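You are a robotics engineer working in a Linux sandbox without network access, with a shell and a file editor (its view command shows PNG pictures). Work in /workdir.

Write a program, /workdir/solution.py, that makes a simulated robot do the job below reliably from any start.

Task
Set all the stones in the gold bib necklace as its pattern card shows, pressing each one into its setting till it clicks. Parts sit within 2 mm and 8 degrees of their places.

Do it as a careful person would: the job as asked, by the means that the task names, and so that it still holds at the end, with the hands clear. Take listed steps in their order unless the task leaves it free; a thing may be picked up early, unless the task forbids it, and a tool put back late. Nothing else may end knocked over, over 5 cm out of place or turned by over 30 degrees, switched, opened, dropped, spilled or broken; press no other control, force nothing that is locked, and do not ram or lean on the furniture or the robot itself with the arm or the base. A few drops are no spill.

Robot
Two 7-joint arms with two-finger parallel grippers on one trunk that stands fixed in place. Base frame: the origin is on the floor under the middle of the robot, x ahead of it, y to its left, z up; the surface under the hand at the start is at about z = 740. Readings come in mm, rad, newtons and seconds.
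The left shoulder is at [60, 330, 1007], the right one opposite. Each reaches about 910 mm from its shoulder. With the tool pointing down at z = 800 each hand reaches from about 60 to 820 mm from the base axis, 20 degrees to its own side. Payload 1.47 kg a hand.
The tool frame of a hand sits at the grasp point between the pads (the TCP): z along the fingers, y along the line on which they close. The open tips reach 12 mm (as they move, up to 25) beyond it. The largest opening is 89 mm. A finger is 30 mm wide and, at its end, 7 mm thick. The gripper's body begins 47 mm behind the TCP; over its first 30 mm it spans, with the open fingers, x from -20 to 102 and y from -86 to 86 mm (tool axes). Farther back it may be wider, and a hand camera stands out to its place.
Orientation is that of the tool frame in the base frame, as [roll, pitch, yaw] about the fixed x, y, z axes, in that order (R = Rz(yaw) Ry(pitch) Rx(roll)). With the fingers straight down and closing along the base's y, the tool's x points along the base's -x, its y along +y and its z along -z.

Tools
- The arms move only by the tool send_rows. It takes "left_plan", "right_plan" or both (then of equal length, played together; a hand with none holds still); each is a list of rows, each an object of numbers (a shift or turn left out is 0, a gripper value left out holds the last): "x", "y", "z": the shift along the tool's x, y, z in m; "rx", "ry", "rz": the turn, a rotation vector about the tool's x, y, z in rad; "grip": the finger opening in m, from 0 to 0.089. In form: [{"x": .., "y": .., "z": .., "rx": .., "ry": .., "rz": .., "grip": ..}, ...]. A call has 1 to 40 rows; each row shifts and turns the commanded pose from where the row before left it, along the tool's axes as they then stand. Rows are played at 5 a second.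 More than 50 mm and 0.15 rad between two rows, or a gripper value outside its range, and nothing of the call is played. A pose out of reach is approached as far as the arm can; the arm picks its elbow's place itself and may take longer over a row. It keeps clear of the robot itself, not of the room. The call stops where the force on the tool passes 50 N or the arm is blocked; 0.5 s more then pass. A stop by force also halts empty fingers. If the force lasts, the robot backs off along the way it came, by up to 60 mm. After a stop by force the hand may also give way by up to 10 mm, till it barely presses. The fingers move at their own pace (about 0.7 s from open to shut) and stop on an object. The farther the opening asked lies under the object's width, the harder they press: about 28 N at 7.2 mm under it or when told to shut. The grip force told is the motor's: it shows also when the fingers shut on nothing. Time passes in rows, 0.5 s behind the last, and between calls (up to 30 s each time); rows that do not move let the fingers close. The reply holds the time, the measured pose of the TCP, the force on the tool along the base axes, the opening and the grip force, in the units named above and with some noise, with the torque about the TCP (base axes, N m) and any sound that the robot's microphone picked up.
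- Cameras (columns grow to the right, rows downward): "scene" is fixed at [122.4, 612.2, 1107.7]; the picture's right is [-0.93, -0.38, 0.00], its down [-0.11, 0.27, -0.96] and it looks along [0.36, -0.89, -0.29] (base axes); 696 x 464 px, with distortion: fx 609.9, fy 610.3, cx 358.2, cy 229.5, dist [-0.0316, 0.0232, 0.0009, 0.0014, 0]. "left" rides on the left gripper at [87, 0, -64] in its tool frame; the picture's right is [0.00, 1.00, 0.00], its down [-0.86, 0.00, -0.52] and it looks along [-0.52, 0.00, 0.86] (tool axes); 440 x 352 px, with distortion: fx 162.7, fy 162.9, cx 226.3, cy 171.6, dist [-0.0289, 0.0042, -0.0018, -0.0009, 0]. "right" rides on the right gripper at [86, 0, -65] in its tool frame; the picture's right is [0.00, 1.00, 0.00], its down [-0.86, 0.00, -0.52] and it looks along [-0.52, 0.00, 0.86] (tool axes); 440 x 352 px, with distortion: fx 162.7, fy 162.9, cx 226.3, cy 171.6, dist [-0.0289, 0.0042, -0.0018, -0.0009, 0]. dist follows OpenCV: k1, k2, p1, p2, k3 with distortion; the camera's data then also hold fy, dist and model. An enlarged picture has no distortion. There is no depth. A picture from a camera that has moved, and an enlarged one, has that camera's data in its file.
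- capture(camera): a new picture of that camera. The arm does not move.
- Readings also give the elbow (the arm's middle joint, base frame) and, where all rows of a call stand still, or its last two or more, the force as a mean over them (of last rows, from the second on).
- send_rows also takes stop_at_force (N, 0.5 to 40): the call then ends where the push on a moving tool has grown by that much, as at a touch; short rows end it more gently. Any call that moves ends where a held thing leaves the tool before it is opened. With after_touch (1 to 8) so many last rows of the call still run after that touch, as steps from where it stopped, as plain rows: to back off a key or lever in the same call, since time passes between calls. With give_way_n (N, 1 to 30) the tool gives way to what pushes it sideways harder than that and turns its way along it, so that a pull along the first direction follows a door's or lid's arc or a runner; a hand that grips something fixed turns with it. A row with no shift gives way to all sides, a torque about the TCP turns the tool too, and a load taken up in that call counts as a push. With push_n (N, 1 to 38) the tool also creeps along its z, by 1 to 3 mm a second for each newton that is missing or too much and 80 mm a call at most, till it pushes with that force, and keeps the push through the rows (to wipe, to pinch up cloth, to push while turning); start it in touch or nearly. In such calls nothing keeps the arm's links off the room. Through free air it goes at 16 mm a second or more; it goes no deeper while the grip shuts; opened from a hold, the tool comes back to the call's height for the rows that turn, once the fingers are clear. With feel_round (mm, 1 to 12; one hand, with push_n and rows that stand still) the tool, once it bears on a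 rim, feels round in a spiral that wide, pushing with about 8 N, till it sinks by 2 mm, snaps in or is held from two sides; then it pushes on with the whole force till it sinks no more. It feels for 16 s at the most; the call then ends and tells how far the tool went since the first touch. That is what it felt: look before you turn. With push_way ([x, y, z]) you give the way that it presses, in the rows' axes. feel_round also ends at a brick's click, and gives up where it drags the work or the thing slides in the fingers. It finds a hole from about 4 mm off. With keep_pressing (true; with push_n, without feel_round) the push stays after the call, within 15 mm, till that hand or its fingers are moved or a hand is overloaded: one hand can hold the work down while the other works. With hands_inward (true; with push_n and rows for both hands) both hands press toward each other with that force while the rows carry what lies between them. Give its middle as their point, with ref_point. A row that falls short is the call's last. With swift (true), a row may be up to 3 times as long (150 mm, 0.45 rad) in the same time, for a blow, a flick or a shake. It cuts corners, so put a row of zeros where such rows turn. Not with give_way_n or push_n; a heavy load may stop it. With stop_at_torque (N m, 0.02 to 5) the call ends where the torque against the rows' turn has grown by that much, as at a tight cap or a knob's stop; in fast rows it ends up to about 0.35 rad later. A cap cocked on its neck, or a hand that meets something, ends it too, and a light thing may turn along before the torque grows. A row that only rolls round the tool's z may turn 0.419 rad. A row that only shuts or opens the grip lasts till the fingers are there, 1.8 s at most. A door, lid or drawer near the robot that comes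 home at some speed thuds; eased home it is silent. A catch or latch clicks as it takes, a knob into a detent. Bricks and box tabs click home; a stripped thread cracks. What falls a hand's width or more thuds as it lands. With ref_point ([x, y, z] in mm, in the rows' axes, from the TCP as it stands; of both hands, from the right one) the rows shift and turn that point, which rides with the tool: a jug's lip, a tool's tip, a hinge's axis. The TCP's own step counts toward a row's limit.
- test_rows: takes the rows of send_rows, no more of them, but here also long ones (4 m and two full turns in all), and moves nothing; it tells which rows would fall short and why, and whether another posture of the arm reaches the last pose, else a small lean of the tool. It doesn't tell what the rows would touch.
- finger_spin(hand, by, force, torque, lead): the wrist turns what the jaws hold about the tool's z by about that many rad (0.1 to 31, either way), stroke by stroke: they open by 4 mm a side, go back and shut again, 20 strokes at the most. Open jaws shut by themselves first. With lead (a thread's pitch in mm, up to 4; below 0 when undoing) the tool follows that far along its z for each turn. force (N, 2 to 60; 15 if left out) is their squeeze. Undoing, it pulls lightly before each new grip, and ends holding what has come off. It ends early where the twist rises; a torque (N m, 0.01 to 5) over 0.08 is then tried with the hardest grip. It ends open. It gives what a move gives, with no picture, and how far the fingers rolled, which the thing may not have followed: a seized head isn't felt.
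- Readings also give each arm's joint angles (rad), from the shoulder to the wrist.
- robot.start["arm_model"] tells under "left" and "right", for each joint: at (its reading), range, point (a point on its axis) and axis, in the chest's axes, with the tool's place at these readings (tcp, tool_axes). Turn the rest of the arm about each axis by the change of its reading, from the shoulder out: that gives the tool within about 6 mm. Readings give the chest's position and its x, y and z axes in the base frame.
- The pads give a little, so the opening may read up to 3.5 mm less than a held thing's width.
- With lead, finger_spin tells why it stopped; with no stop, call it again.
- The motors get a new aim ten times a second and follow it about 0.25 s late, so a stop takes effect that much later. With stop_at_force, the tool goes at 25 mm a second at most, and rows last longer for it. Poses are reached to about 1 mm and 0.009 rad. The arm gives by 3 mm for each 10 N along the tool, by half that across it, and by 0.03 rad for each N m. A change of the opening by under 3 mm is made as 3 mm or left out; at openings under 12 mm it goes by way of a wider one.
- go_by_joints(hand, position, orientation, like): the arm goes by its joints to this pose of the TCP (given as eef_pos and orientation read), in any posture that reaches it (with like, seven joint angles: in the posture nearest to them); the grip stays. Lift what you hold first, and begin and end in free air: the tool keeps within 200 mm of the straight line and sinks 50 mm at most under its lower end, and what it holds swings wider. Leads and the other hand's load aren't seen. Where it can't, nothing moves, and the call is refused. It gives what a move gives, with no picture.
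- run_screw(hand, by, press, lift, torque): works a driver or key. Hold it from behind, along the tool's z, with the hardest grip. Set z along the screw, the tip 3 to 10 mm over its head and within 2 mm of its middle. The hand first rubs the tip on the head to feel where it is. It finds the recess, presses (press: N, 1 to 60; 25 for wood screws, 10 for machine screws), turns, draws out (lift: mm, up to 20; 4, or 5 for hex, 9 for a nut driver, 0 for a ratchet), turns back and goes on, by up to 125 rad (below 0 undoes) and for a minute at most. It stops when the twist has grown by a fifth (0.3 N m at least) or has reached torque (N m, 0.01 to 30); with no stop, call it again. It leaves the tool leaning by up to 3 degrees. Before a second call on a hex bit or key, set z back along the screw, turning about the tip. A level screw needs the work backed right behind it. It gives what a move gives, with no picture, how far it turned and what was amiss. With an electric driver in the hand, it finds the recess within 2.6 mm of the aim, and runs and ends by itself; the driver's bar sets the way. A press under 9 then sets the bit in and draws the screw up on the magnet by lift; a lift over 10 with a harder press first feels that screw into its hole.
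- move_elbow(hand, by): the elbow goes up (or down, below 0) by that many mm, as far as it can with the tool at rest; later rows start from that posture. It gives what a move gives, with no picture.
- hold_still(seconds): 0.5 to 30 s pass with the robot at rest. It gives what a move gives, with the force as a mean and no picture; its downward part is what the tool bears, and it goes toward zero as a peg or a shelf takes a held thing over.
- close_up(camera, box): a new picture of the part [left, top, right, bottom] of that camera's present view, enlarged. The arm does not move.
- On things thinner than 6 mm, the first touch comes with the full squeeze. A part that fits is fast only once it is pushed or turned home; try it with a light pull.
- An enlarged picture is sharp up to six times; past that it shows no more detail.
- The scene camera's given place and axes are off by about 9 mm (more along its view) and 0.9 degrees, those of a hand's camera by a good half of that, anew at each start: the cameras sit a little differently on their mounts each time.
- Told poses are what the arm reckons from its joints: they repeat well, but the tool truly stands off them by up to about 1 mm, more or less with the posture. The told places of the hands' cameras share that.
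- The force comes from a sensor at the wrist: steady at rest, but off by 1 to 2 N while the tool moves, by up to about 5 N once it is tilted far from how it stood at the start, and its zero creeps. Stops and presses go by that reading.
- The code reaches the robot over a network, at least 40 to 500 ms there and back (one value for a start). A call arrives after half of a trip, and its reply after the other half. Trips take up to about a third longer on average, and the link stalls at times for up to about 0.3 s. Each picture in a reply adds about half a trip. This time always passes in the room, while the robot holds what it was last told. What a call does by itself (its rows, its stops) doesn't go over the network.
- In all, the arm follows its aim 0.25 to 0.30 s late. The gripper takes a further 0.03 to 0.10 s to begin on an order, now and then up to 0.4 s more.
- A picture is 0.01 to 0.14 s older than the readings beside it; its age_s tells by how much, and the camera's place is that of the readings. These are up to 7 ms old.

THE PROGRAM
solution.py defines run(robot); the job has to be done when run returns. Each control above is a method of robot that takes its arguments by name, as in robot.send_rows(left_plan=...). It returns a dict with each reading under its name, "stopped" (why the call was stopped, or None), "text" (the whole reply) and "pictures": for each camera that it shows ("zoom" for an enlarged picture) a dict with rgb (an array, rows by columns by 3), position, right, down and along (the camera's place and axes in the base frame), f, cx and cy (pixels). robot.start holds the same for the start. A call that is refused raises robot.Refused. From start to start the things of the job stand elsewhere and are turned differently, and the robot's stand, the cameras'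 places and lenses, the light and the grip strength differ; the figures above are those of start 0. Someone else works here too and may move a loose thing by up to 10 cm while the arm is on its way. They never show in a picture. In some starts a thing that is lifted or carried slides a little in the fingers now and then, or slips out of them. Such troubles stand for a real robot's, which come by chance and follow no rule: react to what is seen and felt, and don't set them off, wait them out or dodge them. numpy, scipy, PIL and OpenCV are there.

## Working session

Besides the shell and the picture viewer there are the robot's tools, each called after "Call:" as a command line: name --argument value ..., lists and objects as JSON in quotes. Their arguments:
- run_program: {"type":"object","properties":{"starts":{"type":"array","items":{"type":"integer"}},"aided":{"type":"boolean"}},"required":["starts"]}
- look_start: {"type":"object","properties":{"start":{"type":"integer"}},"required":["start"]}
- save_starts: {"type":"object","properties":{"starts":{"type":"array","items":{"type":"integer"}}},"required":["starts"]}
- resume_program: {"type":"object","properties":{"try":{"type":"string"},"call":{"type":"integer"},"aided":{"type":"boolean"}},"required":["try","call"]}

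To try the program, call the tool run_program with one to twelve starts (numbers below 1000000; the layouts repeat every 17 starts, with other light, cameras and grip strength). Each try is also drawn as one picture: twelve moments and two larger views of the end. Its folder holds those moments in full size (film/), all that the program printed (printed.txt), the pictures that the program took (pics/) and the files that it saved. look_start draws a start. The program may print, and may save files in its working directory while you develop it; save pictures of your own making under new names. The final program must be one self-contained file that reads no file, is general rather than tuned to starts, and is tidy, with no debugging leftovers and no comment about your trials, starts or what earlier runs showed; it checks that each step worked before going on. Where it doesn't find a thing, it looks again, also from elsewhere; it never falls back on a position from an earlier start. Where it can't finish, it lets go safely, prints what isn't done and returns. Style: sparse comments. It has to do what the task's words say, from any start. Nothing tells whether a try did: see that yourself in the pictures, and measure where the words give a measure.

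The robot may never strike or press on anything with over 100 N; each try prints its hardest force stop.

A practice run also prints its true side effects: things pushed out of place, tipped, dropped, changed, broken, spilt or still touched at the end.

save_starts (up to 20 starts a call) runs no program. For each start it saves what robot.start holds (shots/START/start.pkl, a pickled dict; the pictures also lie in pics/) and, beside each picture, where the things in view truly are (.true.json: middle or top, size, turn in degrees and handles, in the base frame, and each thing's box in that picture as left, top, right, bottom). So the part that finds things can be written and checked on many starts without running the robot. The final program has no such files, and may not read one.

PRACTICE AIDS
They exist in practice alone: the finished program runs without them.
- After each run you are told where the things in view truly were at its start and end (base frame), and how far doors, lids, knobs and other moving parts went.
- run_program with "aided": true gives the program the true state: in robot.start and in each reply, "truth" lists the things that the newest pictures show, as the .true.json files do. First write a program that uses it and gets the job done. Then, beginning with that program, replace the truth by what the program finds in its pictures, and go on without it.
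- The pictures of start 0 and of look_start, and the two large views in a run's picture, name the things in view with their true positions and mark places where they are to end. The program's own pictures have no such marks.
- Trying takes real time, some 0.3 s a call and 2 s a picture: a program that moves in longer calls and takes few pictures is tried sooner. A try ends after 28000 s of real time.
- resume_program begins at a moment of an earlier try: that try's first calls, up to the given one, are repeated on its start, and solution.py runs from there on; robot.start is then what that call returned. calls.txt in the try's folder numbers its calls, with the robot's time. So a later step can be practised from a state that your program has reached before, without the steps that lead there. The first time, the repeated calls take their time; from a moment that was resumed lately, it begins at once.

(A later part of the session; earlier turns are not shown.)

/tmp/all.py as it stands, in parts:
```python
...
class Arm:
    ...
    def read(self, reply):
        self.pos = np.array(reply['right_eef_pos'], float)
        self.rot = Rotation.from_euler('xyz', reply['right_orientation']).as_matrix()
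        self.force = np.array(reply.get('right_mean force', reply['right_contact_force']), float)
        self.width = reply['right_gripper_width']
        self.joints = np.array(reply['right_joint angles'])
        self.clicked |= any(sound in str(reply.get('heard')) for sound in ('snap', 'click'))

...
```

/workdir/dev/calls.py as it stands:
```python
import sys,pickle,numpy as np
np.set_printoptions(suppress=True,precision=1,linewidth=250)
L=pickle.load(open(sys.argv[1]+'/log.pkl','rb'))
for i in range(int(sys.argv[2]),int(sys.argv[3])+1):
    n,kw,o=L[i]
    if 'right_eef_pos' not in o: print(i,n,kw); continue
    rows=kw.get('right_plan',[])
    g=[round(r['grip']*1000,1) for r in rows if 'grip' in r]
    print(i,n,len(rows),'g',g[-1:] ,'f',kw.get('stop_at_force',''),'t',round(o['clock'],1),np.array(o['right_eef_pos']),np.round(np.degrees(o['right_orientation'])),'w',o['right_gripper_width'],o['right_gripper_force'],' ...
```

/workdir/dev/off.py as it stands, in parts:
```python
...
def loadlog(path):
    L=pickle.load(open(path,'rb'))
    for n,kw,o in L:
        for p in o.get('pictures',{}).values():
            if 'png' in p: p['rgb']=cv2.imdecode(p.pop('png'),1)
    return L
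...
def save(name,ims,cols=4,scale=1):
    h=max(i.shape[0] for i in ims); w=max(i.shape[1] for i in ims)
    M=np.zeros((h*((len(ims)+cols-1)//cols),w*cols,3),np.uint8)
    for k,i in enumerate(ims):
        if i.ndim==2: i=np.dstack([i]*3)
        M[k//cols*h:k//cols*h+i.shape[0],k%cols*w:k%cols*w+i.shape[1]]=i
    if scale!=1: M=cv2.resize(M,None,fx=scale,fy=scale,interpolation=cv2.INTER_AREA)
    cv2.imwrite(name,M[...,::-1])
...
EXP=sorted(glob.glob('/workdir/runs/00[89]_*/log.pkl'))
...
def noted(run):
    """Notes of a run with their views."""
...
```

```bash
cd /workdir; for s in 32 45; do echo == $s; grep -v "  load\|swivel" runs/011_start$s/notes.txt | cut -c1-170 | awk -F'[[ ]' '{print}' | sed -n '1,200p' | grep -n "" | sed -n '/inspect 7/,$p' | head -75; done
```

```text
== 32
86:[248 368s] inspect 7 0.535 [0.82 1.22 0.  ] 0.836 0.132
87:[251 373s] floor -3.000
88:[253 375s] picked [-12.32   0.  ] [ 0.21 -0.35  0.1 ] -0.235 [-0.34 -0.46 28.1 ]
89:[255 378s] track [ 0.61 -0.09  0.  ] 0.003 191
90:[256 378s] in hand 0.430 [ 0.14  0.63 -0.  ] -0.035 0.441 -0.155 0.725
91:[261 384s] lowered [ 0.4  -0.29 -0.3 ] True True
92:[264 386s] inspect 7 0.500 [ 0.06 -0.24 -0.  ] -0.011 0.147
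93:[270 396s] HEARD snap
94:[270 396s] pressed 7 True
95:[276 405s] inspect 8 0.532 [-0.38  0.15  0.  ] 2.364 0.085
96:[279 410s] floor -1.325
97:[281 412s] picked [ 73.41 -10.  ] [0.06 0.62 0.08] 0.265 [ 7.8   0.11 27.67]
98:[284 418s] lowered [ 0.44  0.42 -0.2 ] False True
99:[287 422s] inspect 8 0.525 [-0.03  0.65 -0.  ] 0.030 0.103
100:[290 426s] picked [5.83 0.  ] [-0.36  0.01  0.2 ] 0.265 [ 0.41  0.09 28.2 ]
101:[292 428s] track [-0.18 -0.26  0.  ] -0.002 188
102:[293 428s] in hand 0.423 [ 0.22  0.63 -0.  ] 0.161 0.429 -0.001 0.636
103:[298 434s] lowered [ 0.31  0.56 -0.3 ] True True
104:[301 436s] inspect 8 0.452 [ 0.81  0.55 -0.  ] -0.258 0.110
105:[306 444s] HEARD snap
106:[306 444s] pressed 8 True
107:[312 453s] inspect 9 0.488 [-0.76  0.9   0.  ] 1.336 0.054
108:[315 458s] floor -1.325
109:[317 460s] picked [ 50.67 -10.  ] [0.06 0.3  0.28] 0.007 [ 8.11  0.14 27.83]
110:[320 466s] lowered [ 0.8   0.18 -0.01] False True
111:[323 470s] inspect 9 0.471 [ 0.64  0.96 -0.  ] 0.078 0.056
112:[326 474s] picked [5.53 0.  ] [ 0.26  0.37 -0.3 ] 0.007 [-0.29  0.39 27.7 ]
113:[328 476s] track [1.12 0.68 0.  ] 0.003 183
114:[329 476s] in hand 0.435 [ 0.31  0.59 -0.  ] -0.177 0.436 0.002 0.442
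115:[332 480s] lowered [ 0.18 -0.04 -0.1 ] True True
116:[335 482s] inspect 9 0.488 [ 0.2   0.04 -0.  ] 0.232 0.116
117:[340 490s] HEARD snap
118:[340 490s] pressed 9 True
119:[343 496s] inspect 10 0.435 [1.34 1.8  0.  ] -0.616 0.177
120:[346 501s] floor -1.323
121:[348 503s] picked [-79.65 -20.  ] [ 0.82  0.66 -0.22] 0.007 [ 9.54  0.94 28.13]
122:[351 509s] lowered [1.26 0.3  0.  ] False True
123:[354 513s] inspect 10 0.445 [ 0.26 -0.41 -0.  ] 0.309 0.077
124:[357 517s] picked [-11.9   0. ] [0.51 0.17 0.  ] 0.007 [-0.47  0.28 28.  ]
125:[359 519s] track [-1.74 -0.48  0.  ] -0.015 169
126:[360 519s] in hand 0.413 [-0.01  0.56  0.  ] -1.059 0.420 0.170 0.805
127:[362 523s] lowered [ 0.24  0.28 -0.6 ] True True
128:[365 525s] inspect 10 0.498 [ 0.71  0.52 -0.  ] -0.089 0.189
129:[370 533s] HEARD snap
130:[370 533s] pressed 10 True
131:[373 537s] inspect 11 0.509 [0.91 0.33 0.  ] 9.950 0.102
132:[376 543s] floor -2.800
133:[378 544s] picked [9.92 0.  ] [-0.43  0.63  0.2 ] 0.007 [ 0.24  0.64 28.2 ]
134:[380 547s] track [2.23 0.83 0.  ] 0.001 106
135:[381 547s] in hand 0.434 [ 0.45  0.6  -0.  ] -0.082 0.443 0.524 0.380
136:[383 551s] lowered [0.47 0.4  1.6 ] True True
137:[384 552s] HEARD thud
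138:[386 553s] inspect 11 0.174 [ 5.12  0.84 -0.  ] 5.225 0.740
139:[388 554s] inspect 11 0.186 [ 5.22  0.64 -0.  ] 5.505 0.742
140:[398 557s] survey 9 {12: ([401.0, -355.0, 744.0], np.float64(0.4))}
141:[408 567s] survey 9 {12: ([401.0, -355.0, 744.0], np.float64(0.4))}
142:[415 579s] survey 4 {11: ([401.0, -354.0, 744.0], np.float64(0.42))}
143:[417 588s] inspect 11 0.513 [-0.7   0.33  0.  ] -0.450 0.070
144:[420 593s] floor -1.125
145:[422 595s] picked [ 50.36 -10.  ] [-0.04  0.21  0.08] 0.007 [ 8.3   0.14 27.58]
146:[425 601s] lowered [ 0.29  0.21 -0.1 ] False True
147:[428 604s] inspect 11 0.475 [-0.25  0.36 -0.  ] -0.367 0.137
148:[431 609s] picked [5.05 0.  ] [ 0.08  0.85 -0.2 ] 0.007 [-0.07  0.88 27.8 ]
149:[433 610s] track [-0.21 -0.62  0.  ] 0.001 106
150:[434 610s] in hand 0.411 [ 0.27  0.64 -0.  ] 0.175 0.416 0.434 0.504
151:[439 616s] lowered [-0.9  -0.15 -0.39] True True
152:[442 619s] inspect 11 0.446 [-1.02 -0.13 -0.  ] 0.678 0.148
153:[449 630s] HEARD snap
154:[449 630s] pressed 11 True
155:[460 634s] survey 9 {12: ([805.0, 60.0, 744.0], np.float64(0.21))}
156:[462 647s] inspect 12 0.153 [-7.87  0.97  0.  ] 0.085 0.390
157:[472 652s] survey 9 {}
158:[483 662s] survey 9 {12: ([563.0, 162.0, 744.0], np.float64(0.21))}
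159:[487 676s] inspect 12 0.138 [-11.18  10.59   0.  ] 0.166 0.610
160:[488 682s] HEARD thud
== 45
93:[343 719s] inspect 7 0.483 [-2.01 -0.54  0.  ] 1.233 0.208
94:[346 725s] floor -0.530
95:[348 728s] picked [-38.61  15.  ] [ 0.03 -0.28  0.27] -0.235 [-9.07 -0.15 28.21]
96:[351 735s] lowered [ 0.03 -0.22  0.1 ] False True
97:[354 739s] inspect 7 0.522 [-0.19 -0.96 -0.  ] 0.032 0.202
98:[357 744s] picked [-16.04   0.  ] [-0.43 -0.57 -0.5 ] -0.235 [ 0.32 -0.71 27.5 ]
99:[359 746s] track [-0.94  0.75  0.  ] -0.014 184
100:[360 746s] in hand 0.444 [-0.44  0.49  0.  ] 0.012 0.449 0.006 0.581
101:[363 752s] lowered [-0.08 -0.    0.1 ] True True
102:[366 755s] inspect 7 0.492 [ 0.23 -0.74 -0.  ] -0.287 0.206
103:[371 764s] HEARD snap
104:[371 764s] pressed 7 True
105:[374 769s] inspect 8 0.503 [-0.55  0.49  0.  ] 1.770 0.209
106:[377 775s] floor -2.300
107:[379 778s] picked [14.37  0.  ] [ 0.11 -0.93  0.8 ] 0.265 [ 0.18 -0.94 28.8 ]
108:[381 781s] track [ 0.75 -0.65  0.  ] -0.001 179
109:[382 781s] in hand 0.409 [ 0.11  0.49 -0.  ] -0.306 0.409 0.107 0.297
110:[387 789s] lowered [-0.16 -0.41 -0.7 ] True True
111:[390 792s] inspect 8 0.457 [ 0.57  0.04 -0.  ] 0.015 0.166
112:[395 801s] HEARD snap
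113:[395 801s] pressed 8 True
114:[398 807s] inspect 9 0.464 [0.4  1.96 0.  ] 1.648 0.049
115:[401 813s] floor -0.430
116:[403 816s] picked [-97.9 -15. ] [-0.28 -1.18  0.67] -0.093 [ 7.94 -0.11 28.93]
117:[406 822s] lowered [ 0.42 -1.27 -0.4 ] False True
118:[409 828s] inspect 9 0.463 [-0.4  -2.45 -0.  ] -0.620 0.046
119:[412 833s] picked [14.18  0.  ] [ 0.15 -1.54  0.3 ] -0.093 [ 0.23 -1.63 28.29]
120:[414 835s] track [0.55 0.69 0.  ] 0.014 187
121:[415 835s] in hand 0.391 [-0.44  0.48 -0.  ] 0.291 0.422 0.863 0.223
122:[420 843s] lowered [-0.16  0.23  0.81] True True
123:[423 845s] inspect 9 0.482 [-0.42 -0.94 -0.  ] 2.193 0.106
124:[428 854s] HEARD snap
125:[428 854s] pressed 9 True
126:[431 860s] inspect 10 0.466 [-0.67 -0.61  0.  ] -1.406 0.014
127:[433 864s] inspect 10 0.469 [ 0.1 -0.1 -0. ] 0.143 0.061
128:[436 870s] floor -0.825
129:[438 872s] picked [ 51.47 -10.  ] [ 0.66 -1.05  0.18] -0.093 [ 8.83 -1.27 27.59]
130:[441 879s] lowered [ 0.66 -0.71  0.1 ] False True
131:[444 883s] inspect 10 0.489 [ 0.82 -0.24 -0.  ] 0.468 0.034
132:[447 888s] picked [6.8 0. ] [ 0.4  -1.03 -0.1 ] -0.093 [-0.33 -0.97 27.9 ]
133:[449 890s] track [-0.22 -1.38  0.  ] 0.004 189
134:[450 890s] in hand 0.383 [-0.58  0.48 -0.  ] -0.262 0.394 0.424 0.409
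135:[454 897s] lowered [0.48 0.29 1.5 ] True True
136:[457 899s] inspect 10 0.490 [-0.8   0.34 -0.  ] -0.931 0.241
137:[463 910s] HEARD snap
138:[463 910s] pressed 10 True
139:[466 915s] inspect 11 0.523 [-0.2   1.13  0.  ] -6.011 0.128
140:[469 922s] floor -2.300
141:[471 924s] picked [14.13  0.  ] [-0.66 -1.    0.7 ] -0.093 [ 0.83 -0.83 28.7 ]
142:[473 927s] track [1.85 1.29 0.  ] -0.011 103
143:[474 927s] in hand 0.439 [-0.02  0.5   0.  ] 0.228 0.442 0.213 0.673
144:[479 935s] lowered [0.34 0.68 1.8 ] True True
145:[482 937s] inspect 11 0.265 [-1.71 -0.15 -0.  ] 2.758 0.191
146:[484 939s] inspect 11 0.269 [-1.69 -0.19 -0.  ] 3.138 0.193
147:[496 945s] survey 9 {12: ([691.0, -367.0, 744.0], np.float64(0.38)), 4: ([542.0, 211.0, 744.0], np.float64(0.23))}
148:[506 962s] survey 9 {12: ([691.0, -367.0, 744.0], np.float64(0.38)), 4: ([542.0, 211.0, 744.0], np.float64(0.23))}
149:[516 977s] survey 9 {12: ([691.0, -367.0, 744.0], np.float64(0.38)), 4: ([545.0, 218.0, 744.0], np.float64(0.25)), 11: ([649.0, -98.0, 765.0], np.float64(0.15))}
150:[518 997s] inspect 11 0.271 [-2.34 -2.38  0.  ] -3.242 0.191
151:[521 1003s] picked [9.51 0.  ] [-0.28  0.5   0.1 ] 0.307 [ 0.25  0.53 28.1 ]
152:[523 1004s] track [-0.18 -0.24  0.  ] -0.000 97
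153:[524 1004s] in hand 0.223 [-0.26  0.75  0.  ] 1.963 0.256 -2.343 10.096
154:[527 1010s] lowered [ 0.34 -0.05  1.4 ] True True
155:[530 1013s] inspect 11 0.229 [-1.38  0.15 -0.  ] -2.947 0.204
156:[532 1015s] inspect 11 0.206 [-1.47  0.09 -0.  ] -4.293 0.205
157:[542 1018s] survey 9 {12: ([691.0, -367.0, 744.0], np.float64(0.38)), 4: ([711.0, -289.0, 760.0], np.float64(0.24))}
158:[552 1035s] survey 9 {12: ([691.0, -367.0, 744.0], np.float64(0.38)), 4: ([872.0, -55.0, 744.0], np.float64(0.22))}
159:[563 1053s] survey 9 {12: ([691.0, -367.0, 744.0], np.float64(0.38)), 4: ([545.0, 215.0, 744.0], np.float64(0.24)), 11: ([523.0, 205.0, 744.0], np.float64(0.23))}
160:[565 1076s] inspect 11 0.141 [1.61 4.95 0.  ] 2.686 0.481
161:[575 1083s] survey 9 {12: ([691.0, -367.0, 744.0], np.float64(0.38)), 4: ([710.0, -289.0, 760.0], np.float64(0.25))}
162:[585 1098s] survey 9 {12: ([691.0, -367.0, 744.0], np.float64(0.38)), 4: ([872.0, -55.0, 744.0], np.float64(0.22))}
163:[595 1113s] survey 9 {12: ([691.0, -366.0, 744.0], np.float64(0.38)), 4: ([718.0, -293.0, 744.0], np.float64(0.27))}
164:[600 1137s] inspect 12 0.520 [-2.77 -0.88  0.  ] -0.507 0.071
165:[602 1141s] inspect 12 0.517 [ 0.27  0.17 -0.  ] 0.238 0.037
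166:[605 1147s] floor -0.625
167:[607 1149s] picked [ 73.9 -10. ] [0.34 0.08 0.28] -0.093 [ 8.41 -0.36 27.75]
```

```bash
cd /workdir; python3 dev/calls.py runs/011_start32 378 388; python3 dev/calls.py runs/011_start45 471 484; cat > /tmp/s.py <<'EOF'
exec(open('/workdir/dev/off.py').read())
ims=[]
for run,calls in (('011_start32',(380,381,386)),('011_start45',(473,474,482))):
    L=loadlog('/workdir/runs/'+run+'/log.pkl')
    for c in calls: ims.append(list(L[c][2]['pictures'].values())[0]['rgb'])
save('/tmp/a.png',ims,3)
EOF
python3 /tmp/s.py
```

```text
378 send_rows: 1 g [7.7] f  t 544.5 [338.2  -2.5 772.2] [180.  -0.  10.] w 15.7 18.7 F [0.1 0.  0.5]  
379 send_rows: 10 g [] f  t 547.1 [495.5 -99.9 812.8] [180.   0.   7.] w 15.7 18.9 F [0.3 0.1 0.3]  
380 close_up: {'camera': 'right', 'box': [198, 143, 395, 300]}
381 close_up: {'camera': 'right', 'box': [189, 181, 263, 241]}
382 send_rows: 4 g [] f 5.0 t 549.1 [497.2 -98.6 796.2] [180.   0.   7.] w 15.7 19.4 F [0.3 0.4 0.5]  
383 send_rows: 12 g [] f 3.0 t 550.7 [497.4 -98.4 794.6] [180.   0.   7.] w 15.7 19.4 F [0.3 0.5 0.4] stopped in row 5 (right hand): the force on the tool changed by as muc 
384 send_rows: 1 g [19.7] f  t 552.2 [497.4 -98.3 794.6] [180.   0.   7.] w 20.0 0.2 F [0.3 0.4 0.2]  thud
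385 send_rows: 2 g [] f  t 553.2 [496.9 -98.3 813.1] [180.   0.   7.] w 20.0 0.0 F [0.4 0.3 0.4]  
386 close_up: {'camera': 'right', 'box': [191, 164, 265, 224]}
387 send_rows: 2 g [23.7] f  t 554.4 [498.  -98.9 813.1] [180.   0.   7.] w 24.0 0.0 F [0.3 0.3 0.4]  
388 close_up: {'camera': 'right', 'box': [191, 164, 266, 224]}
471 send_rows: 1 g [7.7] f  t 924.2 [470.1 -10.3 772.7] [180.  -0.  14.] w 15.6 19.3 F [-0.3  0.   0.1]  
472 send_rows: 10 g [] f  t 927.0 [ 644.1 -101.8  813. ] [180.   0.   7.] w 15.6 19.3 F [0.2 0.  0.1]  
473 close_up: {'camera': 'right', 'box': [192, 138, 398, 303]}
474 close_up: {'camera': 'right', 'box': [182, 178, 257, 238]}
475 send_rows: 4 g [] f 5.0 t 929.7 [ 647.  -100.5  797.9] [180.   0.   6.] w 15.6 19.1 F [-0.1  0.3  0.2]  
476 send_rows: 1 g [] f  t 930.8 [ 646.8 -100.6  797.8] [180.   0.   6.] w 15.6 19.0 F [0.1 0.2 0.1]  
477 send_rows: 1 g [] f  t 931.8 [647.8 -99.8 797.5] [180.   0.   6.] w 15.6 18.7 F [-0.1  0.1  0. ]  
478 send_rows: 1 g [] f  t 932.8 [647.6 -98.7 797.6] [180.   0.   6.] w 15.6 19.2 F [ 0.3  0.2 -0.1]  
479 send_rows: 12 g [] f 3.0 t 934.8 [647.5 -99.  795.3] [180.   0.   6.] w 15.6 19.2 F [-0.1  0.3  0.5] stopped in row 6 (right hand): the force on the tool changed by as muc 
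480 send_rows: 1 g [19.7] f  t 936.1 [647.6 -99.  795.2] [180.   0.   6.] w 20.1 0.0 F [-0.1  0.6 -0.4]  
481 send_rows: 2 g [] f  t 937.4 [647.3 -99.4 813.4] [180.   0.   6.] w 20.1 0.1 F [ 0.1  0.1 -0.2]  
482 close_up: {'camera': 'right', 'box': [185, 161, 260, 221]}
483 send_rows: 2 g [23.7] f  t 939.1 [ 648.3 -101.   813.2] [180.   0.   6.] w 24.0 0.1 F [ 0.2  0.3 -0.3]  
484 close_up: {'camera': 'right', 'box': [184, 161, 259, 221]}
```

View /tmp/a.png

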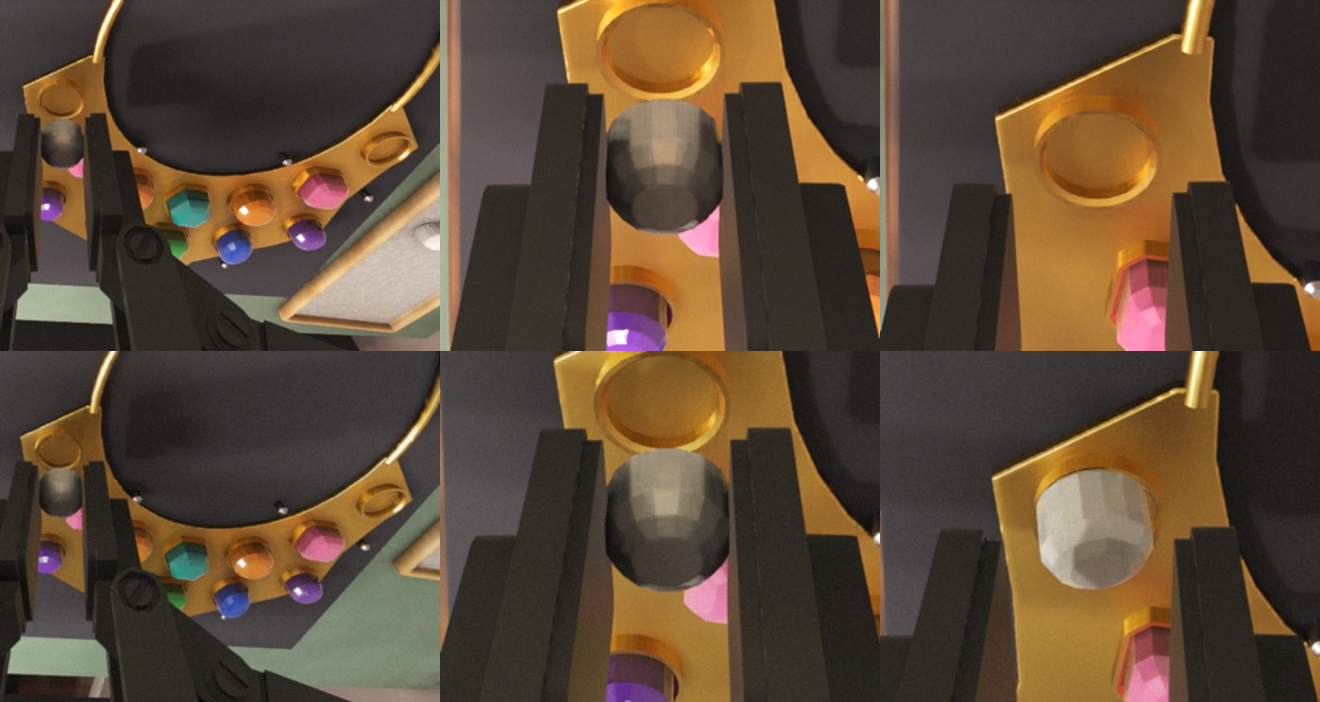

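```bash
cd /workdir; cat > /tmp/s.py <<'EOF'
exec(open('/workdir/dev/off.py').read())
L,V=noted('/workdir/runs/011_start41')
ims=[v.rgb for v in V if v.a[0]=='in hand']
save('/tmp/a.png',ims[:12],4,0.9)
EOF
python3 /tmp/s.py; grep -h "track\|lowered.*True True" runs/011_start41/notes.txt | cut -c1-100 | paste - -
```

```text
[50 101s] track [-0.03  0.17  0.  ] -0.001 199	[53 105s] lowered [ 0.39  0.   -0.1 ] True True
[71 131s] track [0.46 0.44 0.  ] -0.001 220	[77 138s] lowered [-0.02 -0.07 -0.4 ] True True
[105 182s] track [0.65 0.28 0.  ] -0.003 224	[111 189s] lowered [ 0.46  0.41 -1.1 ] True True
[139 233s] track [ 0.6  -0.13  0.  ] -0.018 200	[145 240s] lowered [ 0.13 -0.83 -0.7 ] True True
[272 506s] track [-0.75  0.43  0.  ] 0.016 154	[276 511s] lowered [ 0.12 -0.5  -0.5 ] True True
[305 557s] track [ 1.67 -0.48  0.  ] -0.003 150	[311 564s] lowered [0.52 0.22 0.  ] True True
[341 611s] track [-6.16 -2.9   0.  ] 0.109 181	[347 618s] lowered [ 0.27  0.28 -0.6 ] True True
[366 646s] track [0.01 0.31 0.  ] -0.032 183	[372 653s] lowered [-0.11 -0.23 -0.5 ] True True
[400 694s] track [0.26 0.28 0.  ] 0.004 168	[404 699s] lowered [ 0.54  0.44 -0.7 ] True True
[432 741s] track [1.49 0.2  0.  ] -0.009 169	[438 748s] lowered [-0.21  0.01 -0.5 ] True True
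[456 773s] track [0.25 1.48 0.  ] -0.003 91	[461 779s] lowered [-0.32  0.17  0.8 ] True True
[488 818s] track [ 1.21 -0.3   0.  ] 0.009 80	[494 825s] lowered [-0.08  0.87 -0.2 ] True True
[527 879s] track [-0.4  -0.29  0.  ] 0.002 142	[532 886s] lowered [ 0.38  0.18 -0.41] True True
```

View /tmp/a.png

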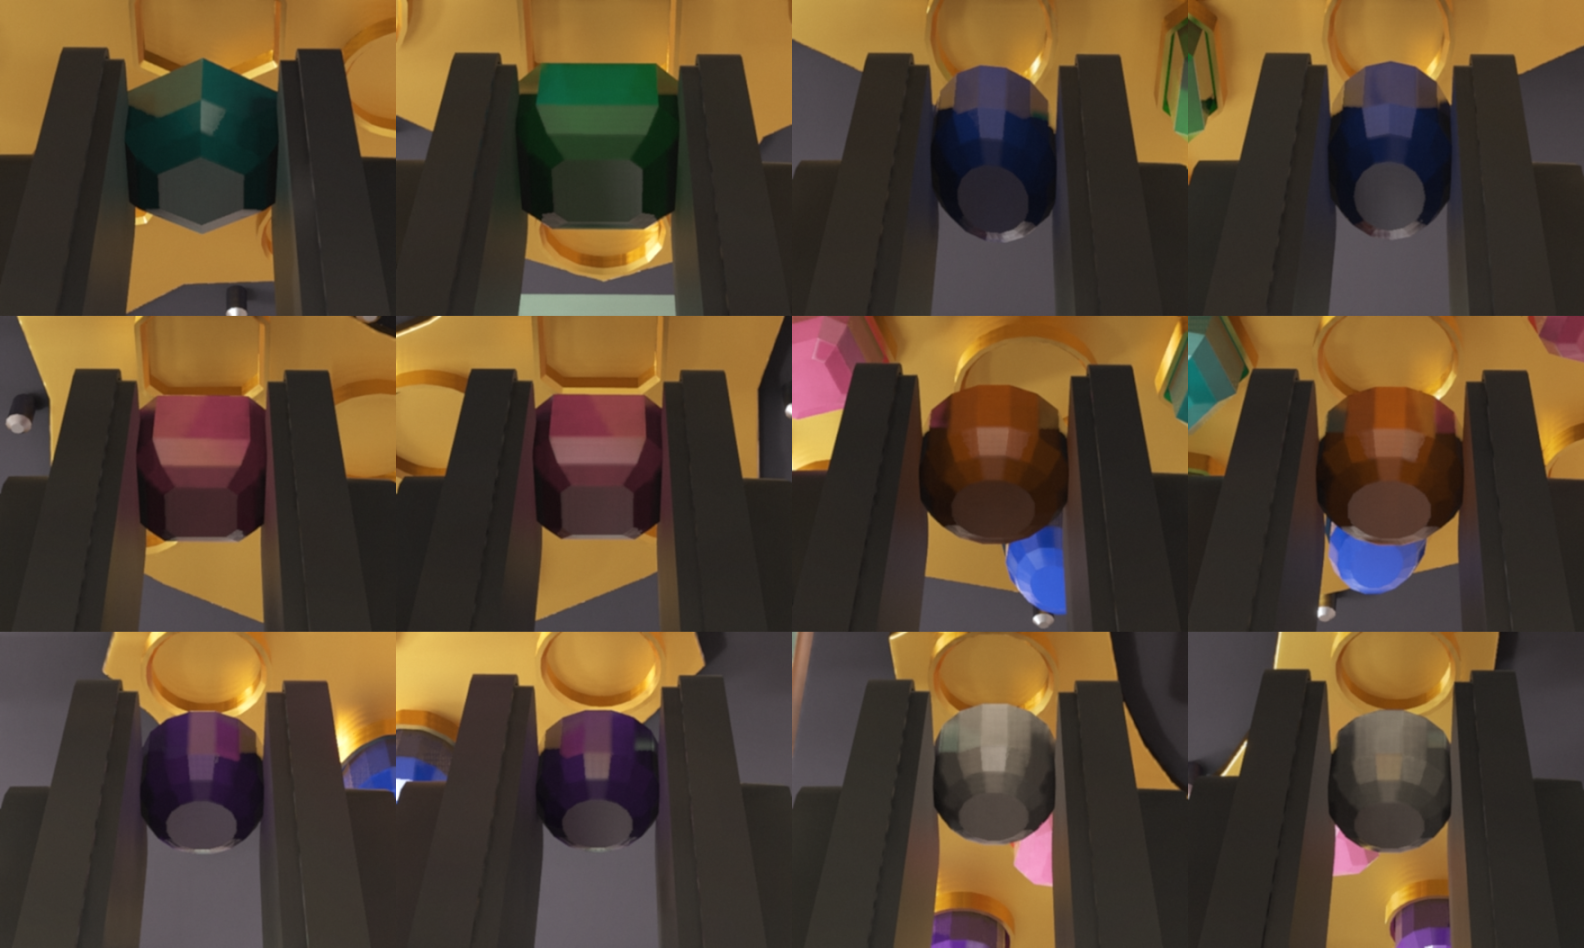

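```bash
cd /workdir; python3 dev/calls.py runs/011_start41 311 326 | cut -c1-150; grep "  load" runs/011_start41/notes.txt | sed -n '/\[31[5-9]\|\[32/p'; python3 dev/calls.py runs/011_start37 246 256 | cut -c1-150;  grep "  load" runs/011_start37/notes.txt | sed -n '/\[25/p'; grep -h "track" runs/011_*/notes.txt | awk '{print $(NF-1)}' | sort -g | awk '{printf "%s ", $1}'
```

```text
311 send_rows: 12 g [] f 3.0 t 563.9 [ 665.2 -333.2  792.4] [180.  -0.  -1.] w 16.0 18.9 F [ 0.2 -0.3 -0.7] stopped in row 7 (right hand): the force o
312 send_rows: 1 g [20.0] f  t 565.3 [ 665.2 -333.2  792.4] [180.  -0.  -1.] w 20.0 0.0 F [-0.1 -0.2 -1.1]  
313 send_rows: 2 g [] f  t 566.4 [ 664.9 -333.7  813.5] [180.  -0.  -1.] w 20.0 0.0 F [-0.1 -0.7 -1.1]  
314 close_up: {'camera': 'right', 'box': [184, 163, 259, 223]}
315 send_rows: 2 g [0.0] f  t 568.4 [ 665.1 -333.6  813.4] [180.  -0.  -1.] w 0.0 21.6 F [ 0.  -0.5 -1.1]  
316 send_rows: 4 g [] f 5.0 t 569.9 [ 665.2 -333.5  804.2] [180.  -0.  -1.] w 0.0 21.4 F [ 0.1 -0.3 -1. ]  
317 send_rows: 6 g [] f  t 571.7 [ 665.5 -333.5  800.7] [180.  -0.  -1.] w 0.0 22.1 F [-0.5 -0.3  3. ]  
318 send_rows: 5 g [] f  t 573.4 [ 665.6 -333.6  800.6] [180.  -0.  -1.] w 0.0 22.2 F [-4.3 -0.3  9.3]  
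319 send_rows: 5 g [] f  t 575.1 [ 666.  -333.6  800.5] [180.  -1.  -1.] w 0.0 22.2 F [-4.  -0.6 14.1]  
320 send_rows: 5 g [] f  t 576.8 [ 666.  -333.6  800.3] [180.  -1.  -1.] w 0.0 22.2 F [-5.6 -0.5 19.7]  
321 send_rows: 5 g [] f  t 578.5 [ 665.9 -333.7  800.2] [-180.   -1.   -1.] w 0.0 22.2 F [-5.9 -0.1 23.6]  
322 send_rows: 5 g [] f  t 580.2 [ 665.7 -333.7  799.4] [-180.   -1.   -1.] w 0.0 22.2 F [-4.1 -0.3 27. ]  snap
323 send_rows: 5 g [] f  t 581.9 [ 665.7 -333.3  806.8] [180.   0.  -1.] w 0.0 21.3 F [ 0.2 -0.2 -1.3]  
324 send_rows: 15 g [26.6] f  t 585.6 [ 641.5 -467.6  813.7] [-180.   15.  102.] w 26.8 0.2 F [ 0.7 -0.4 -1. ]  
325 close_up: {'camera': 'right', 'box': [188, 127, 263, 187]}
326 send_rows: 3 g [26.6] f  t 587.2 [ 642.5 -469.3  813.8] [180.  15.  96.] w 26.8 0.1 F [ 0.2 -0.1 -1.1]  
[317 572s]   load [-0.78 -0.17  3.96] [ 0.75 -0.11 -0.55] [ 0.  0. -4.]
[318 573s]   load [-4.4  -0.18 10.35] [ 0.85 -0.21 -0.65] [-0.23 -0.05 -8.  ]
[319 575s]   load [-4.17 -0.53 15.08] [ 1.25 -0.21 -0.75] [ -1.55  -0.1  -12.  ]
[320 577s]   load [-5.79 -0.32 20.64] [ 1.25 -0.21 -0.95] [ -2.81  -0.26 -16.  ]
[321 578s]   load [-6.13 -0.02 24.58] [ 1.15 -0.31 -1.05] [ -4.54  -0.36 -20.  ]
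[322 580s]   load [-4.32 -0.15 28.  ] [ 0.95 -0.31 -1.85] [ -6.38  -0.37 -24.  ]
246 send_rows: 12 g [] f 3.0 t 455.6 [ 567.4 -216.4  792.8] [180.   0.  -0.] w 16.0 18.9 F [0.  0.2 0.6] stopped in row 7 (right hand): the force on t
247 send_rows: 1 g [20.0] f  t 457.0 [ 567.  -216.6  792.6] [180.   0.  -0.] w 20.1 0.1 F [-0.2 -0.1  0.1]  
248 send_rows: 2 g [] f  t 458.0 [ 566.5 -216.7  813.1] [180.   0.  -0.] w 20.1 0.1 F [ 0.1 -0.1  0.1]  
249 close_up: {'camera': 'right', 'box': [188, 165, 262, 224]}
250 send_rows: 2 g [0.0] f  t 459.8 [ 566.6 -216.7  813. ] [180.   0.  -0.] w 0.0 21.5 F [ 0.2 -0.2  0. ]  
251 send_rows: 4 g [] f 5.0 t 461.2 [ 566.4 -216.9  803.6] [180.   0.  -0.] w 0.0 21.2 F [0.2 0.1 0.2]  
252 send_rows: 6 g [] f  t 463.1 [ 567.3 -216.5  800.7] [180.   0.  -0.] w 0.0 21.9 F [-1.2 -0.3  5.4]  
253 send_rows: 5 g [] f  t 464.7 [ 567.4 -216.4  800.6] [180.   0.  -0.] w 0.0 21.9 F [-4.7 -1.  12.8]  
254 send_rows: 5 g [] f  t 466.4 [ 567.2 -216.4  800.4] [180.  -0.  -0.] w 0.0 21.8 F [-4.9 -1.5 18.4]  
255 send_rows: 5 g [] f  t 468.0 [ 567.1 -216.6  799.4] [-180.   -1.   -0.] w 0.0 22.2 F [-6.  -1.7 23. ]  snap
256 send_rows: 4 g [] f  t 469.5 [ 566.8 -216.7  806.3] [180.   0.  -0.] w 0.0 21.4 F [ 0.2  0.1 -0.1]  
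[252 463s]   load [-1.48 -0.4   5.27] [ 0.94 -0.15 -0.55] [ 0.  0. -4.]
[253 465s]   load [-4.98 -1.11 12.65] [ 1.04 -0.05 -0.65] [-0.44 -0.12 -8.  ]
[254 466s]   load [-5.07 -1.41 18.28] [ 0.84 -0.05 -0.85] [ -1.94  -0.45 -12.  ]
[255 468s]   load [-6.44 -1.29 23.34] [ 0.74 -0.25 -1.85] [ -3.46  -0.88 -16.  ]
-0.102 -0.076 -0.051 -0.048 -0.048 -0.032 -0.027 -0.024 -0.018 -0.015 -0.015 -0.015 -0.014 -0.012 -0.011 -0.011 -0.009 -0.008 -0.008 -0.006 -0.006 -0.006 -0.005 -0.005 -0.005 -0.005 -0.003 -0.003 -0.003 -0.003 -0.003 -0.003 -0.002 -0.002 -0.002 -0.002 -0.001 -0.001 -0.001 -0.001 -0.001 -0.001 -0.001 -0.001 -0.001 -0.001 -0.001 -0.001 -0.000 -0.000 -0.000 -0.000 -0.000 -0.000 -0.000 0.000 0.000 0.000 0.000 0.000 0.000 0.000 0.000 0.001 0.001 0.001 0.001 0.001 0.001 0.001 0.001 0.002 0.002 0.002 0.003 0.003 0.003 0.003 0.003 0.003 0.004 0.004 0.004 0.005 0.006 0.006 0.007 0.008 0.008 0.009 0.009 0.010 0.014 0.016 0.024 0.057 0.068 0.078 0.109 0.121 0.142 0.153 
```

```bash
cd /workdir; grep -v "  load\|swivel" runs/011_start47/notes.txt | cut -c1-150 | sed -n '/pressed 3/,$p' | head -90; grep -n "track" runs/011_*/notes.txt | awk '{v=$(NF-1); if (v>0.04||v<-0.04) print}' | cut -c1-120
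```

```text
[166 333s] pressed 3 True
[169 339s] inspect 4 0.501 [-0.94  0.14  0.  ] -0.286 0.038
[172 345s] floor -1.625
[174 348s] picked [ 90.12 -10.  ] [ 0.45 -0.23 -0.42] -0.250 [ 8.57 -0.56 27.02]
[177 356s] lowered [0.42 0.29 0.1 ] False True
[180 360s] inspect 4 0.167 [-11.    -0.71  -0.  ] -83.617 0.181
[190 364s] survey 9 {6: ([586.0, -7.0, 744.0], np.float64(0.45)), 5: ([517.0, -483.0, 744.0], np.float64(0.48)), 8: ([544.0, -64.0, 744.0], np.float64
[191 399s] HEARD thud
[192 399s] inspect 4 0.113 [ -3.45 -20.18   0.  ] 26.722 0.887
[202 406s] survey 9 {6: ([586.0, -7.0, 744.0], np.float64(0.45)), 5: ([517.0, -483.0, 744.0], np.float64(0.49)), 10: ([635.0, 0.0, 744.0], np.float64(
[204 436s] inspect 4 0.136 [-0.45  1.29  0.  ] 78.854 0.064
[214 441s] survey 9 {6: ([586.0, -7.0, 744.0], np.float64(0.44)), 5: ([517.0, -483.0, 744.0], np.float64(0.48)), 8: ([543.0, -64.0, 744.0], np.float64
[216 469s] inspect 4 0.158 [-3.65 10.93  0.  ] -124.364 0.933
[228 476s] survey 9 {6: ([586.0, -7.0, 744.0], np.float64(0.45)), 5: ([517.0, -483.0, 744.0], np.float64(0.49)), 8: ([544.0, -64.0, 744.0], np.float64
[230 507s] inspect 4 0.147 [-4.63 -1.62  0.  ] -54.601 0.654
[240 512s] survey 9 {6: ([586.0, -7.0, 744.0], np.float64(0.45)), 5: ([517.0, -483.0, 744.0], np.float64(0.48)), 8: ([544.0, -64.0, 744.0], np.float64
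[242 545s] inspect 4 0.257 [-2.78  2.65  0.  ] -2.085 0.296
[252 550s] survey 9 {6: ([586.0, -7.0, 744.0], np.float64(0.44)), 5: ([517.0, -483.0, 744.0], np.float64(0.48)), 8: ([544.0, -64.0, 744.0], np.float64
[254 578s] inspect 4 0.139 [ 5.93 10.05  0.  ] 59.978 0.655
[257 587s] inspect 5 0.499 [-0.81  0.67  0.  ] 1.039 0.327
[260 593s] floor -0.923
[262 595s] picked [ 90.09 -20.  ] [-0.   -0.    0.18] 0.100 [ 9.32  0.16 28.64]
[265 603s] lowered [ 0.42 -0.39 -0.1 ] False True
[268 608s] inspect 5 0.550 [-0.23 -0.09 -0.  ] 0.043 0.283
[271 613s] picked [0.21 0.  ] [ 0.16 -0.57 -0.3 ] 0.100 [-0.13 -0.73 27.7 ]
[273 614s] track [ 0.61 -0.03  0.  ] 0.002 160
[274 614s] in hand 0.515 [-0.07  0.42 -0.  ] 0.445 0.522 0.432 0.192
[279 622s] lowered [0.78 0.31 1.8 ] True True
[282 625s] inspect 5 0.208 [-3.03  0.42 -0.  ] -6.787 0.396
[284 627s] inspect 5 0.219 [-3.32 -0.04 -0.  ] -9.998 0.381
[294 630s] survey 9 {6: ([586.0, -7.0, 744.0], np.float64(0.44)), 8: ([544.0, -64.0, 744.0], np.float64(0.4)), 10: ([635.0, 0.0, 744.0], np.float64(0.
[296 659s] inspect 5 0.230 [ 1.34 -5.47  0.  ] 0.115 0.356
[306 665s] survey 9 {6: ([586.0, -7.0, 744.0], np.float64(0.44)), 8: ([544.0, -64.0, 744.0], np.float64(0.41)), 10: ([468.0, -433.0, 744.0], np.float6
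[308 695s] inspect 5 0.125 [3.47 6.06 0.  ] -3.836 0.381
[318 701s] survey 9 {6: ([586.0, -7.0, 744.0], np.float64(0.43)), 8: ([544.0, -64.0, 744.0], np.float64(0.41)), 10: ([635.0, -0.0, 744.0], np.float64(
[320 732s] inspect 5 0.154 [11.01 -2.17  0.  ] -7.691 0.285
[330 738s] survey 9 {6: ([586.0, -7.0, 744.0], np.float64(0.44)), 8: ([544.0, -64.0, 744.0], np.float64(0.4)), 10: ([635.0, 0.0, 744.0], np.float64(0.
[332 765s] inspect 5 0.212 [-4.1  -0.17  0.  ] 3.919 0.388
[342 768s] survey 9 {6: ([586.0, -7.0, 744.0], np.float64(0.44)), 8: ([544.0, -64.0, 744.0], np.float64(0.4)), 10: ([467.0, -433.0, 744.0], np.float64
[352 794s] survey 9 {6: ([586.0, -7.0, 744.0], np.float64(0.44)), 10: ([467.0, -433.0, 744.0], np.float64(0.42)), 8: ([618.0, -434.0, 744.0], np.float
[354 819s] inspect 5 0.186 [ 4.11 -1.38  0.  ] -1.138 0.591
[356 823s] inspect 6 0.565 [-0.15  1.71  0.  ] 0.518 0.245
[359 830s] floor -1.023
[361 832s] picked [-81.61 -20.  ] [-0.16  0.16  0.08] 0.100 [ 9.4  -0.09 28.5 ]
[366 842s] lowered [0.38 0.19 0.1 ] False True
[369 847s] inspect 6 0.538 [-0.22 -0.98 -0.  ] 0.220 0.208
[372 852s] picked [8.63 0.  ] [ 0.24  0.76 -0.1 ] 0.100 [-0.43  0.61 27.9 ]
[374 854s] track [-0.41 -0.93  0.  ] 0.007 146
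[375 854s] in hand 0.472 [-0.79  0.43 -0.  ] 0.278 0.485 0.691 0.123
[380 861s] lowered [ 0.75 -0.11  1.5 ] True True
[383 864s] inspect 6 0.275 [-2.29  0.45 -0.  ] -4.789 0.293
[385 865s] inspect 6 0.246 [-0.14 -0.02  0.  ] -1.352 0.304
[395 868s] survey 9 {8: ([544.0, -64.0, 744.0], np.float64(0.4)), 10: ([635.0, 0.0, 744.0], np.float64(0.42)), 9: ([467.0, -433.0, 744.0], np.float64(
[397 894s] inspect 6 0.273 [-2.15 -0.93  0.  ] -2.789 0.295
[400 899s] picked [-4.04  0.  ] [0.45 0.35 0.  ] 0.100 [-0.42  0.37 28.  ]
[402 901s] track [ 0.56 -0.16  0.  ] 0.000 151
[403 901s] in hand 0.210 [-0.32  2.18  0.01] 4.076 0.270 4.596 10.351
[406 907s] lowered [0.45 0.65 1.6 ] False True
[409 910s] inspect 6 0.258 [-0.47  0.13 -0.  ] -0.400 0.266
[419 913s] survey 9 {8: ([544.0, -64.0, 744.0], np.float64(0.41)), 10: ([635.0, 0.0, 744.0], np.float64(0.41)), 9: ([468.0, -433.0, 744.0], np.float64
[421 939s] inspect 6 0.218 [ 2.47 -3.22  0.  ] 2.053 0.465
[431 943s] survey 9 {8: ([543.0, -64.0, 744.0], np.float64(0.4)), 10: ([635.0, 0.0, 744.0], np.float64(0.41)), 9: ([467.0, -433.0, 744.0], np.float64(
[441 966s] survey 9 {10: ([467.0, -433.0, 744.0], np.float64(0.42)), 8: ([617.0, -434.0, 744.0], np.float64(0.43)), 7: ([543.0, -64.0, 744.0], np.floa
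[445 995s] inspect 6 0.152 [-7.56 10.86  0.  ] -1.907 0.301
[455 1002s] survey 9 {8: ([543.0, -64.0, 744.0], np.float64(0.4)), 10: ([635.0, 0.0, 744.0], np.float64(0.41)), 9: ([468.0, -433.0, 744.0], np.float64
[459 1032s] inspect 6 0.098 [-2.05 -8.86  0.  ] 13.410 0.397
[461 1038s] inspect 7 0.505 [-1.33 -0.23  0.  ] 0.807 0.190
[464 1044s] floor -1.125
[466 1047s] picked [ 56.23 -10.  ] [-0.44 -0.33 -0.12] 0.065 [ 8.78  0.23 27.31]
[468 1051s] lowered [ 0.64  0.7  16.28] False True
[471 1056s] inspect 7 0.184 [-18.21   4.46  -0.  ] 1.621 0.212
[477 1059s] survey 5 {8: ([544.0, -63.0, 744.0], np.float64(0.4)), 10: ([635.0, 0.0, 744.0], np.float64(0.41)), 9: ([468.0, -432.0, 744.0], np.float64
[479 1074s] inspect 7 0.177 [ 1.05 -1.05  0.  ] 1.874 0.065
[489 1078s] survey 9 {8: ([544.0, -64.0, 744.0], np.float64(0.4)), 10: ([635.0, 0.0, 744.0], np.float64(0.41)), 9: ([468.0, -432.0, 744.0], np.float64
[499 1100s] survey 9 {10: ([468.0, -433.0, 744.0], np.float64(0.43)), 8: ([544.0, -64.0, 744.0], np.float64(0.4)), 9: ([635.0, 0.0, 744.0], np.float64
[509 1122s] survey 9 {10: ([468.0, -433.0, 744.0], np.float64(0.43)), 8: ([543.0, -63.0, 744.0], np.float64(0.42)), 9: ([635.0, 1.0, 744.0], np.float6
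[511 1146s] inspect 7 0.108 [-9.51 -7.62  0.  ] 0.366 0.318
[521 1149s] survey 9 {8: ([544.0, -64.0, 744.0], np.float64(0.4)), 10: ([468.0, -433.0, 744.0], np.float64(0.4)), 9: ([635.0, 0.0, 744.0], np.float64(
[531 1171s] survey 9 {10: ([468.0, -433.0, 744.0], np.float64(0.44)), 8: ([544.0, -64.0, 744.0], np.float64(0.4)), 9: ([635.0, 0.0, 744.0], np.float64
[543 1198s] survey 9 {10: ([468.0, -433.0, 744.0], np.float64(0.44)), 8: ([543.0, -63.0, 744.0], np.float64(0.41)), 9: ([635.0, 1.0, 744.0], np.float6
[545 1221s] inspect 7 0.124 [-10.72  -6.     0.  ] 9.549 0.208
[555 1225s] survey 9 {10: ([635.0, -0.0, 744.0], np.float64(0.42)), 8: ([544.0, -64.0, 744.0], np.float64(0.4)), 9: ([468.0, -433.0, 744.0], np.float6
[565 1245s] survey 9 {10: ([468.0, -433.0, 744.0], np.float64(0.43)), 8: ([544.0, -64.0, 744.0], np.float64(0.4)), 9: ([635.0, -0.0, 744.0], np.float6
[575 1265s] survey 9 {10: ([468.0, -433.0, 744.0], np.float64(0.43)), 9: ([635.0, 0.0, 744.0], np.float64(0.44)), 8: ([544.0, -64.0, 744.0], np.float6
[577 1291s] inspect 8 0.497 [-0.32  0.18  0.  ] 1.145 0.189
[580 1297s] floor -2.900
[582 1300s] picked [19.62  0.  ] [0.38 0.5  0.5 ] 0.065 [-0.5  0.3 28.5]
[584 1303s] track [-0.91  0.4   0.  ] -0.002 191
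[585 1303s] in hand 0.418 [-0.44  0.32  0.  ] -0.193 0.433 0.431 0.199
[590 1311s] lowered [-0.52  0.48 -0.8 ] True True
runs/011_start32/notes.txt:104:[232 348s] track [-2.82  1.55  0.  ] -0.051 153
runs/011_start34/notes.txt:127:[337 602s] track [-3.18 -1.4   0.  ] 0.057 195
runs/011_start37/notes.txt:124:[274 499s] track [-3.95  2.54  0.  ] -0.102 151
runs/011_start41/notes.txt:148:[341 611s] track [-6.16 -2.9   0.  ] 0.109 181
runs/011_start45/notes.txt:143:[324 690s] track [-4.18  1.1   0.  ] -0.076 141
runs/011_start46/notes.txt:356:[1123 2295s] track [-2.2   1.19  0.  ] -0.048 148
runs/011_start47/notes.txt:314:[1205 2512s] track [6.7  1.23 0.  ] -0.048 7
runs/011_start47/notes.txt:346:[1383 2838s] track [-1.79 -3.33  0.  ] 0.078 6
runs/011_start47/notes.txt:351:[1395 2854s] track [-0.57 -5.33  0.  ] 0.121 9
runs/011_start47/notes.txt:357:[1409 2871s] track [ -0.9  -10.56   0.  ] 0.153 14
runs/011_start47/notes.txt:362:[1421 2887s] track [ -1.46 -10.02   0.  ] 0.142 14
runs/011_start47/notes.txt:374:[1457 2942s] track [-1.37 -1.21  0.  ] 0.068 8
```

```bash
cd /workdir; cat > /tmp/s.py <<'EOF'
exec(open('/workdir/dev/off.py').read())
L,V=noted('/workdir/runs/011_start32')
v=[v for v in V if v.call==386][0]
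a=cv2.resize(v.rgb[80:225,135:300],None,fx=4.5,fy=4.5,interpolation=cv2.INTER_CUBIC)
L,V=noted('/workdir/runs/011_start41')
v=[v for v in V if v.a[0]=='in hand'][4]
b=cv2.resize(v.rgb[0:145,135:300],None,fx=4.5,fy=4.5,interpolation=cv2.INTER_CUBIC)
save('/tmp/a.png',[a,b],2)
for f in EXP:
    L=loadlog(f); print(f,[n for n,kw,o in L if 'pictures' in o and o['pictures'] and n.startswith('cl')][:60])
    break
EOF
python3 /tmp/s.py
```

```text
/workdir/runs/008_start15/log.pkl ['close_up:bibzoom', 'close_up:tile', 'close_up:tile', 'close_up:tile', 'close_up:tile', 'close_up:card', 'close_up:cal', 'close_up:cal', 'close_up:cal', 'close_up:cal', 'close_up:cal', 'close_up:cal', 'close_up:hi', 'close_up:lo', 'close_up:hi', 'close_up:lo', 'close_up:hi', 'close_up:lo', 'close_up:hi', 'close_up:lo', 'close_up:hi', 'close_up:lo', 'close_up:hi', 'close_up:lo', 'close_up:hi', 'close_up:lo', 'close_up:hi', 'close_up:lo', 'close_up:hi', 'close_up:lo', 'close_up:hi', 'close_up:lo', 'close_up:hi', 'close_up:lo', 'close_up:hi', 'close_up:lo', 'close_up:hi', 'close_up:lo']
```

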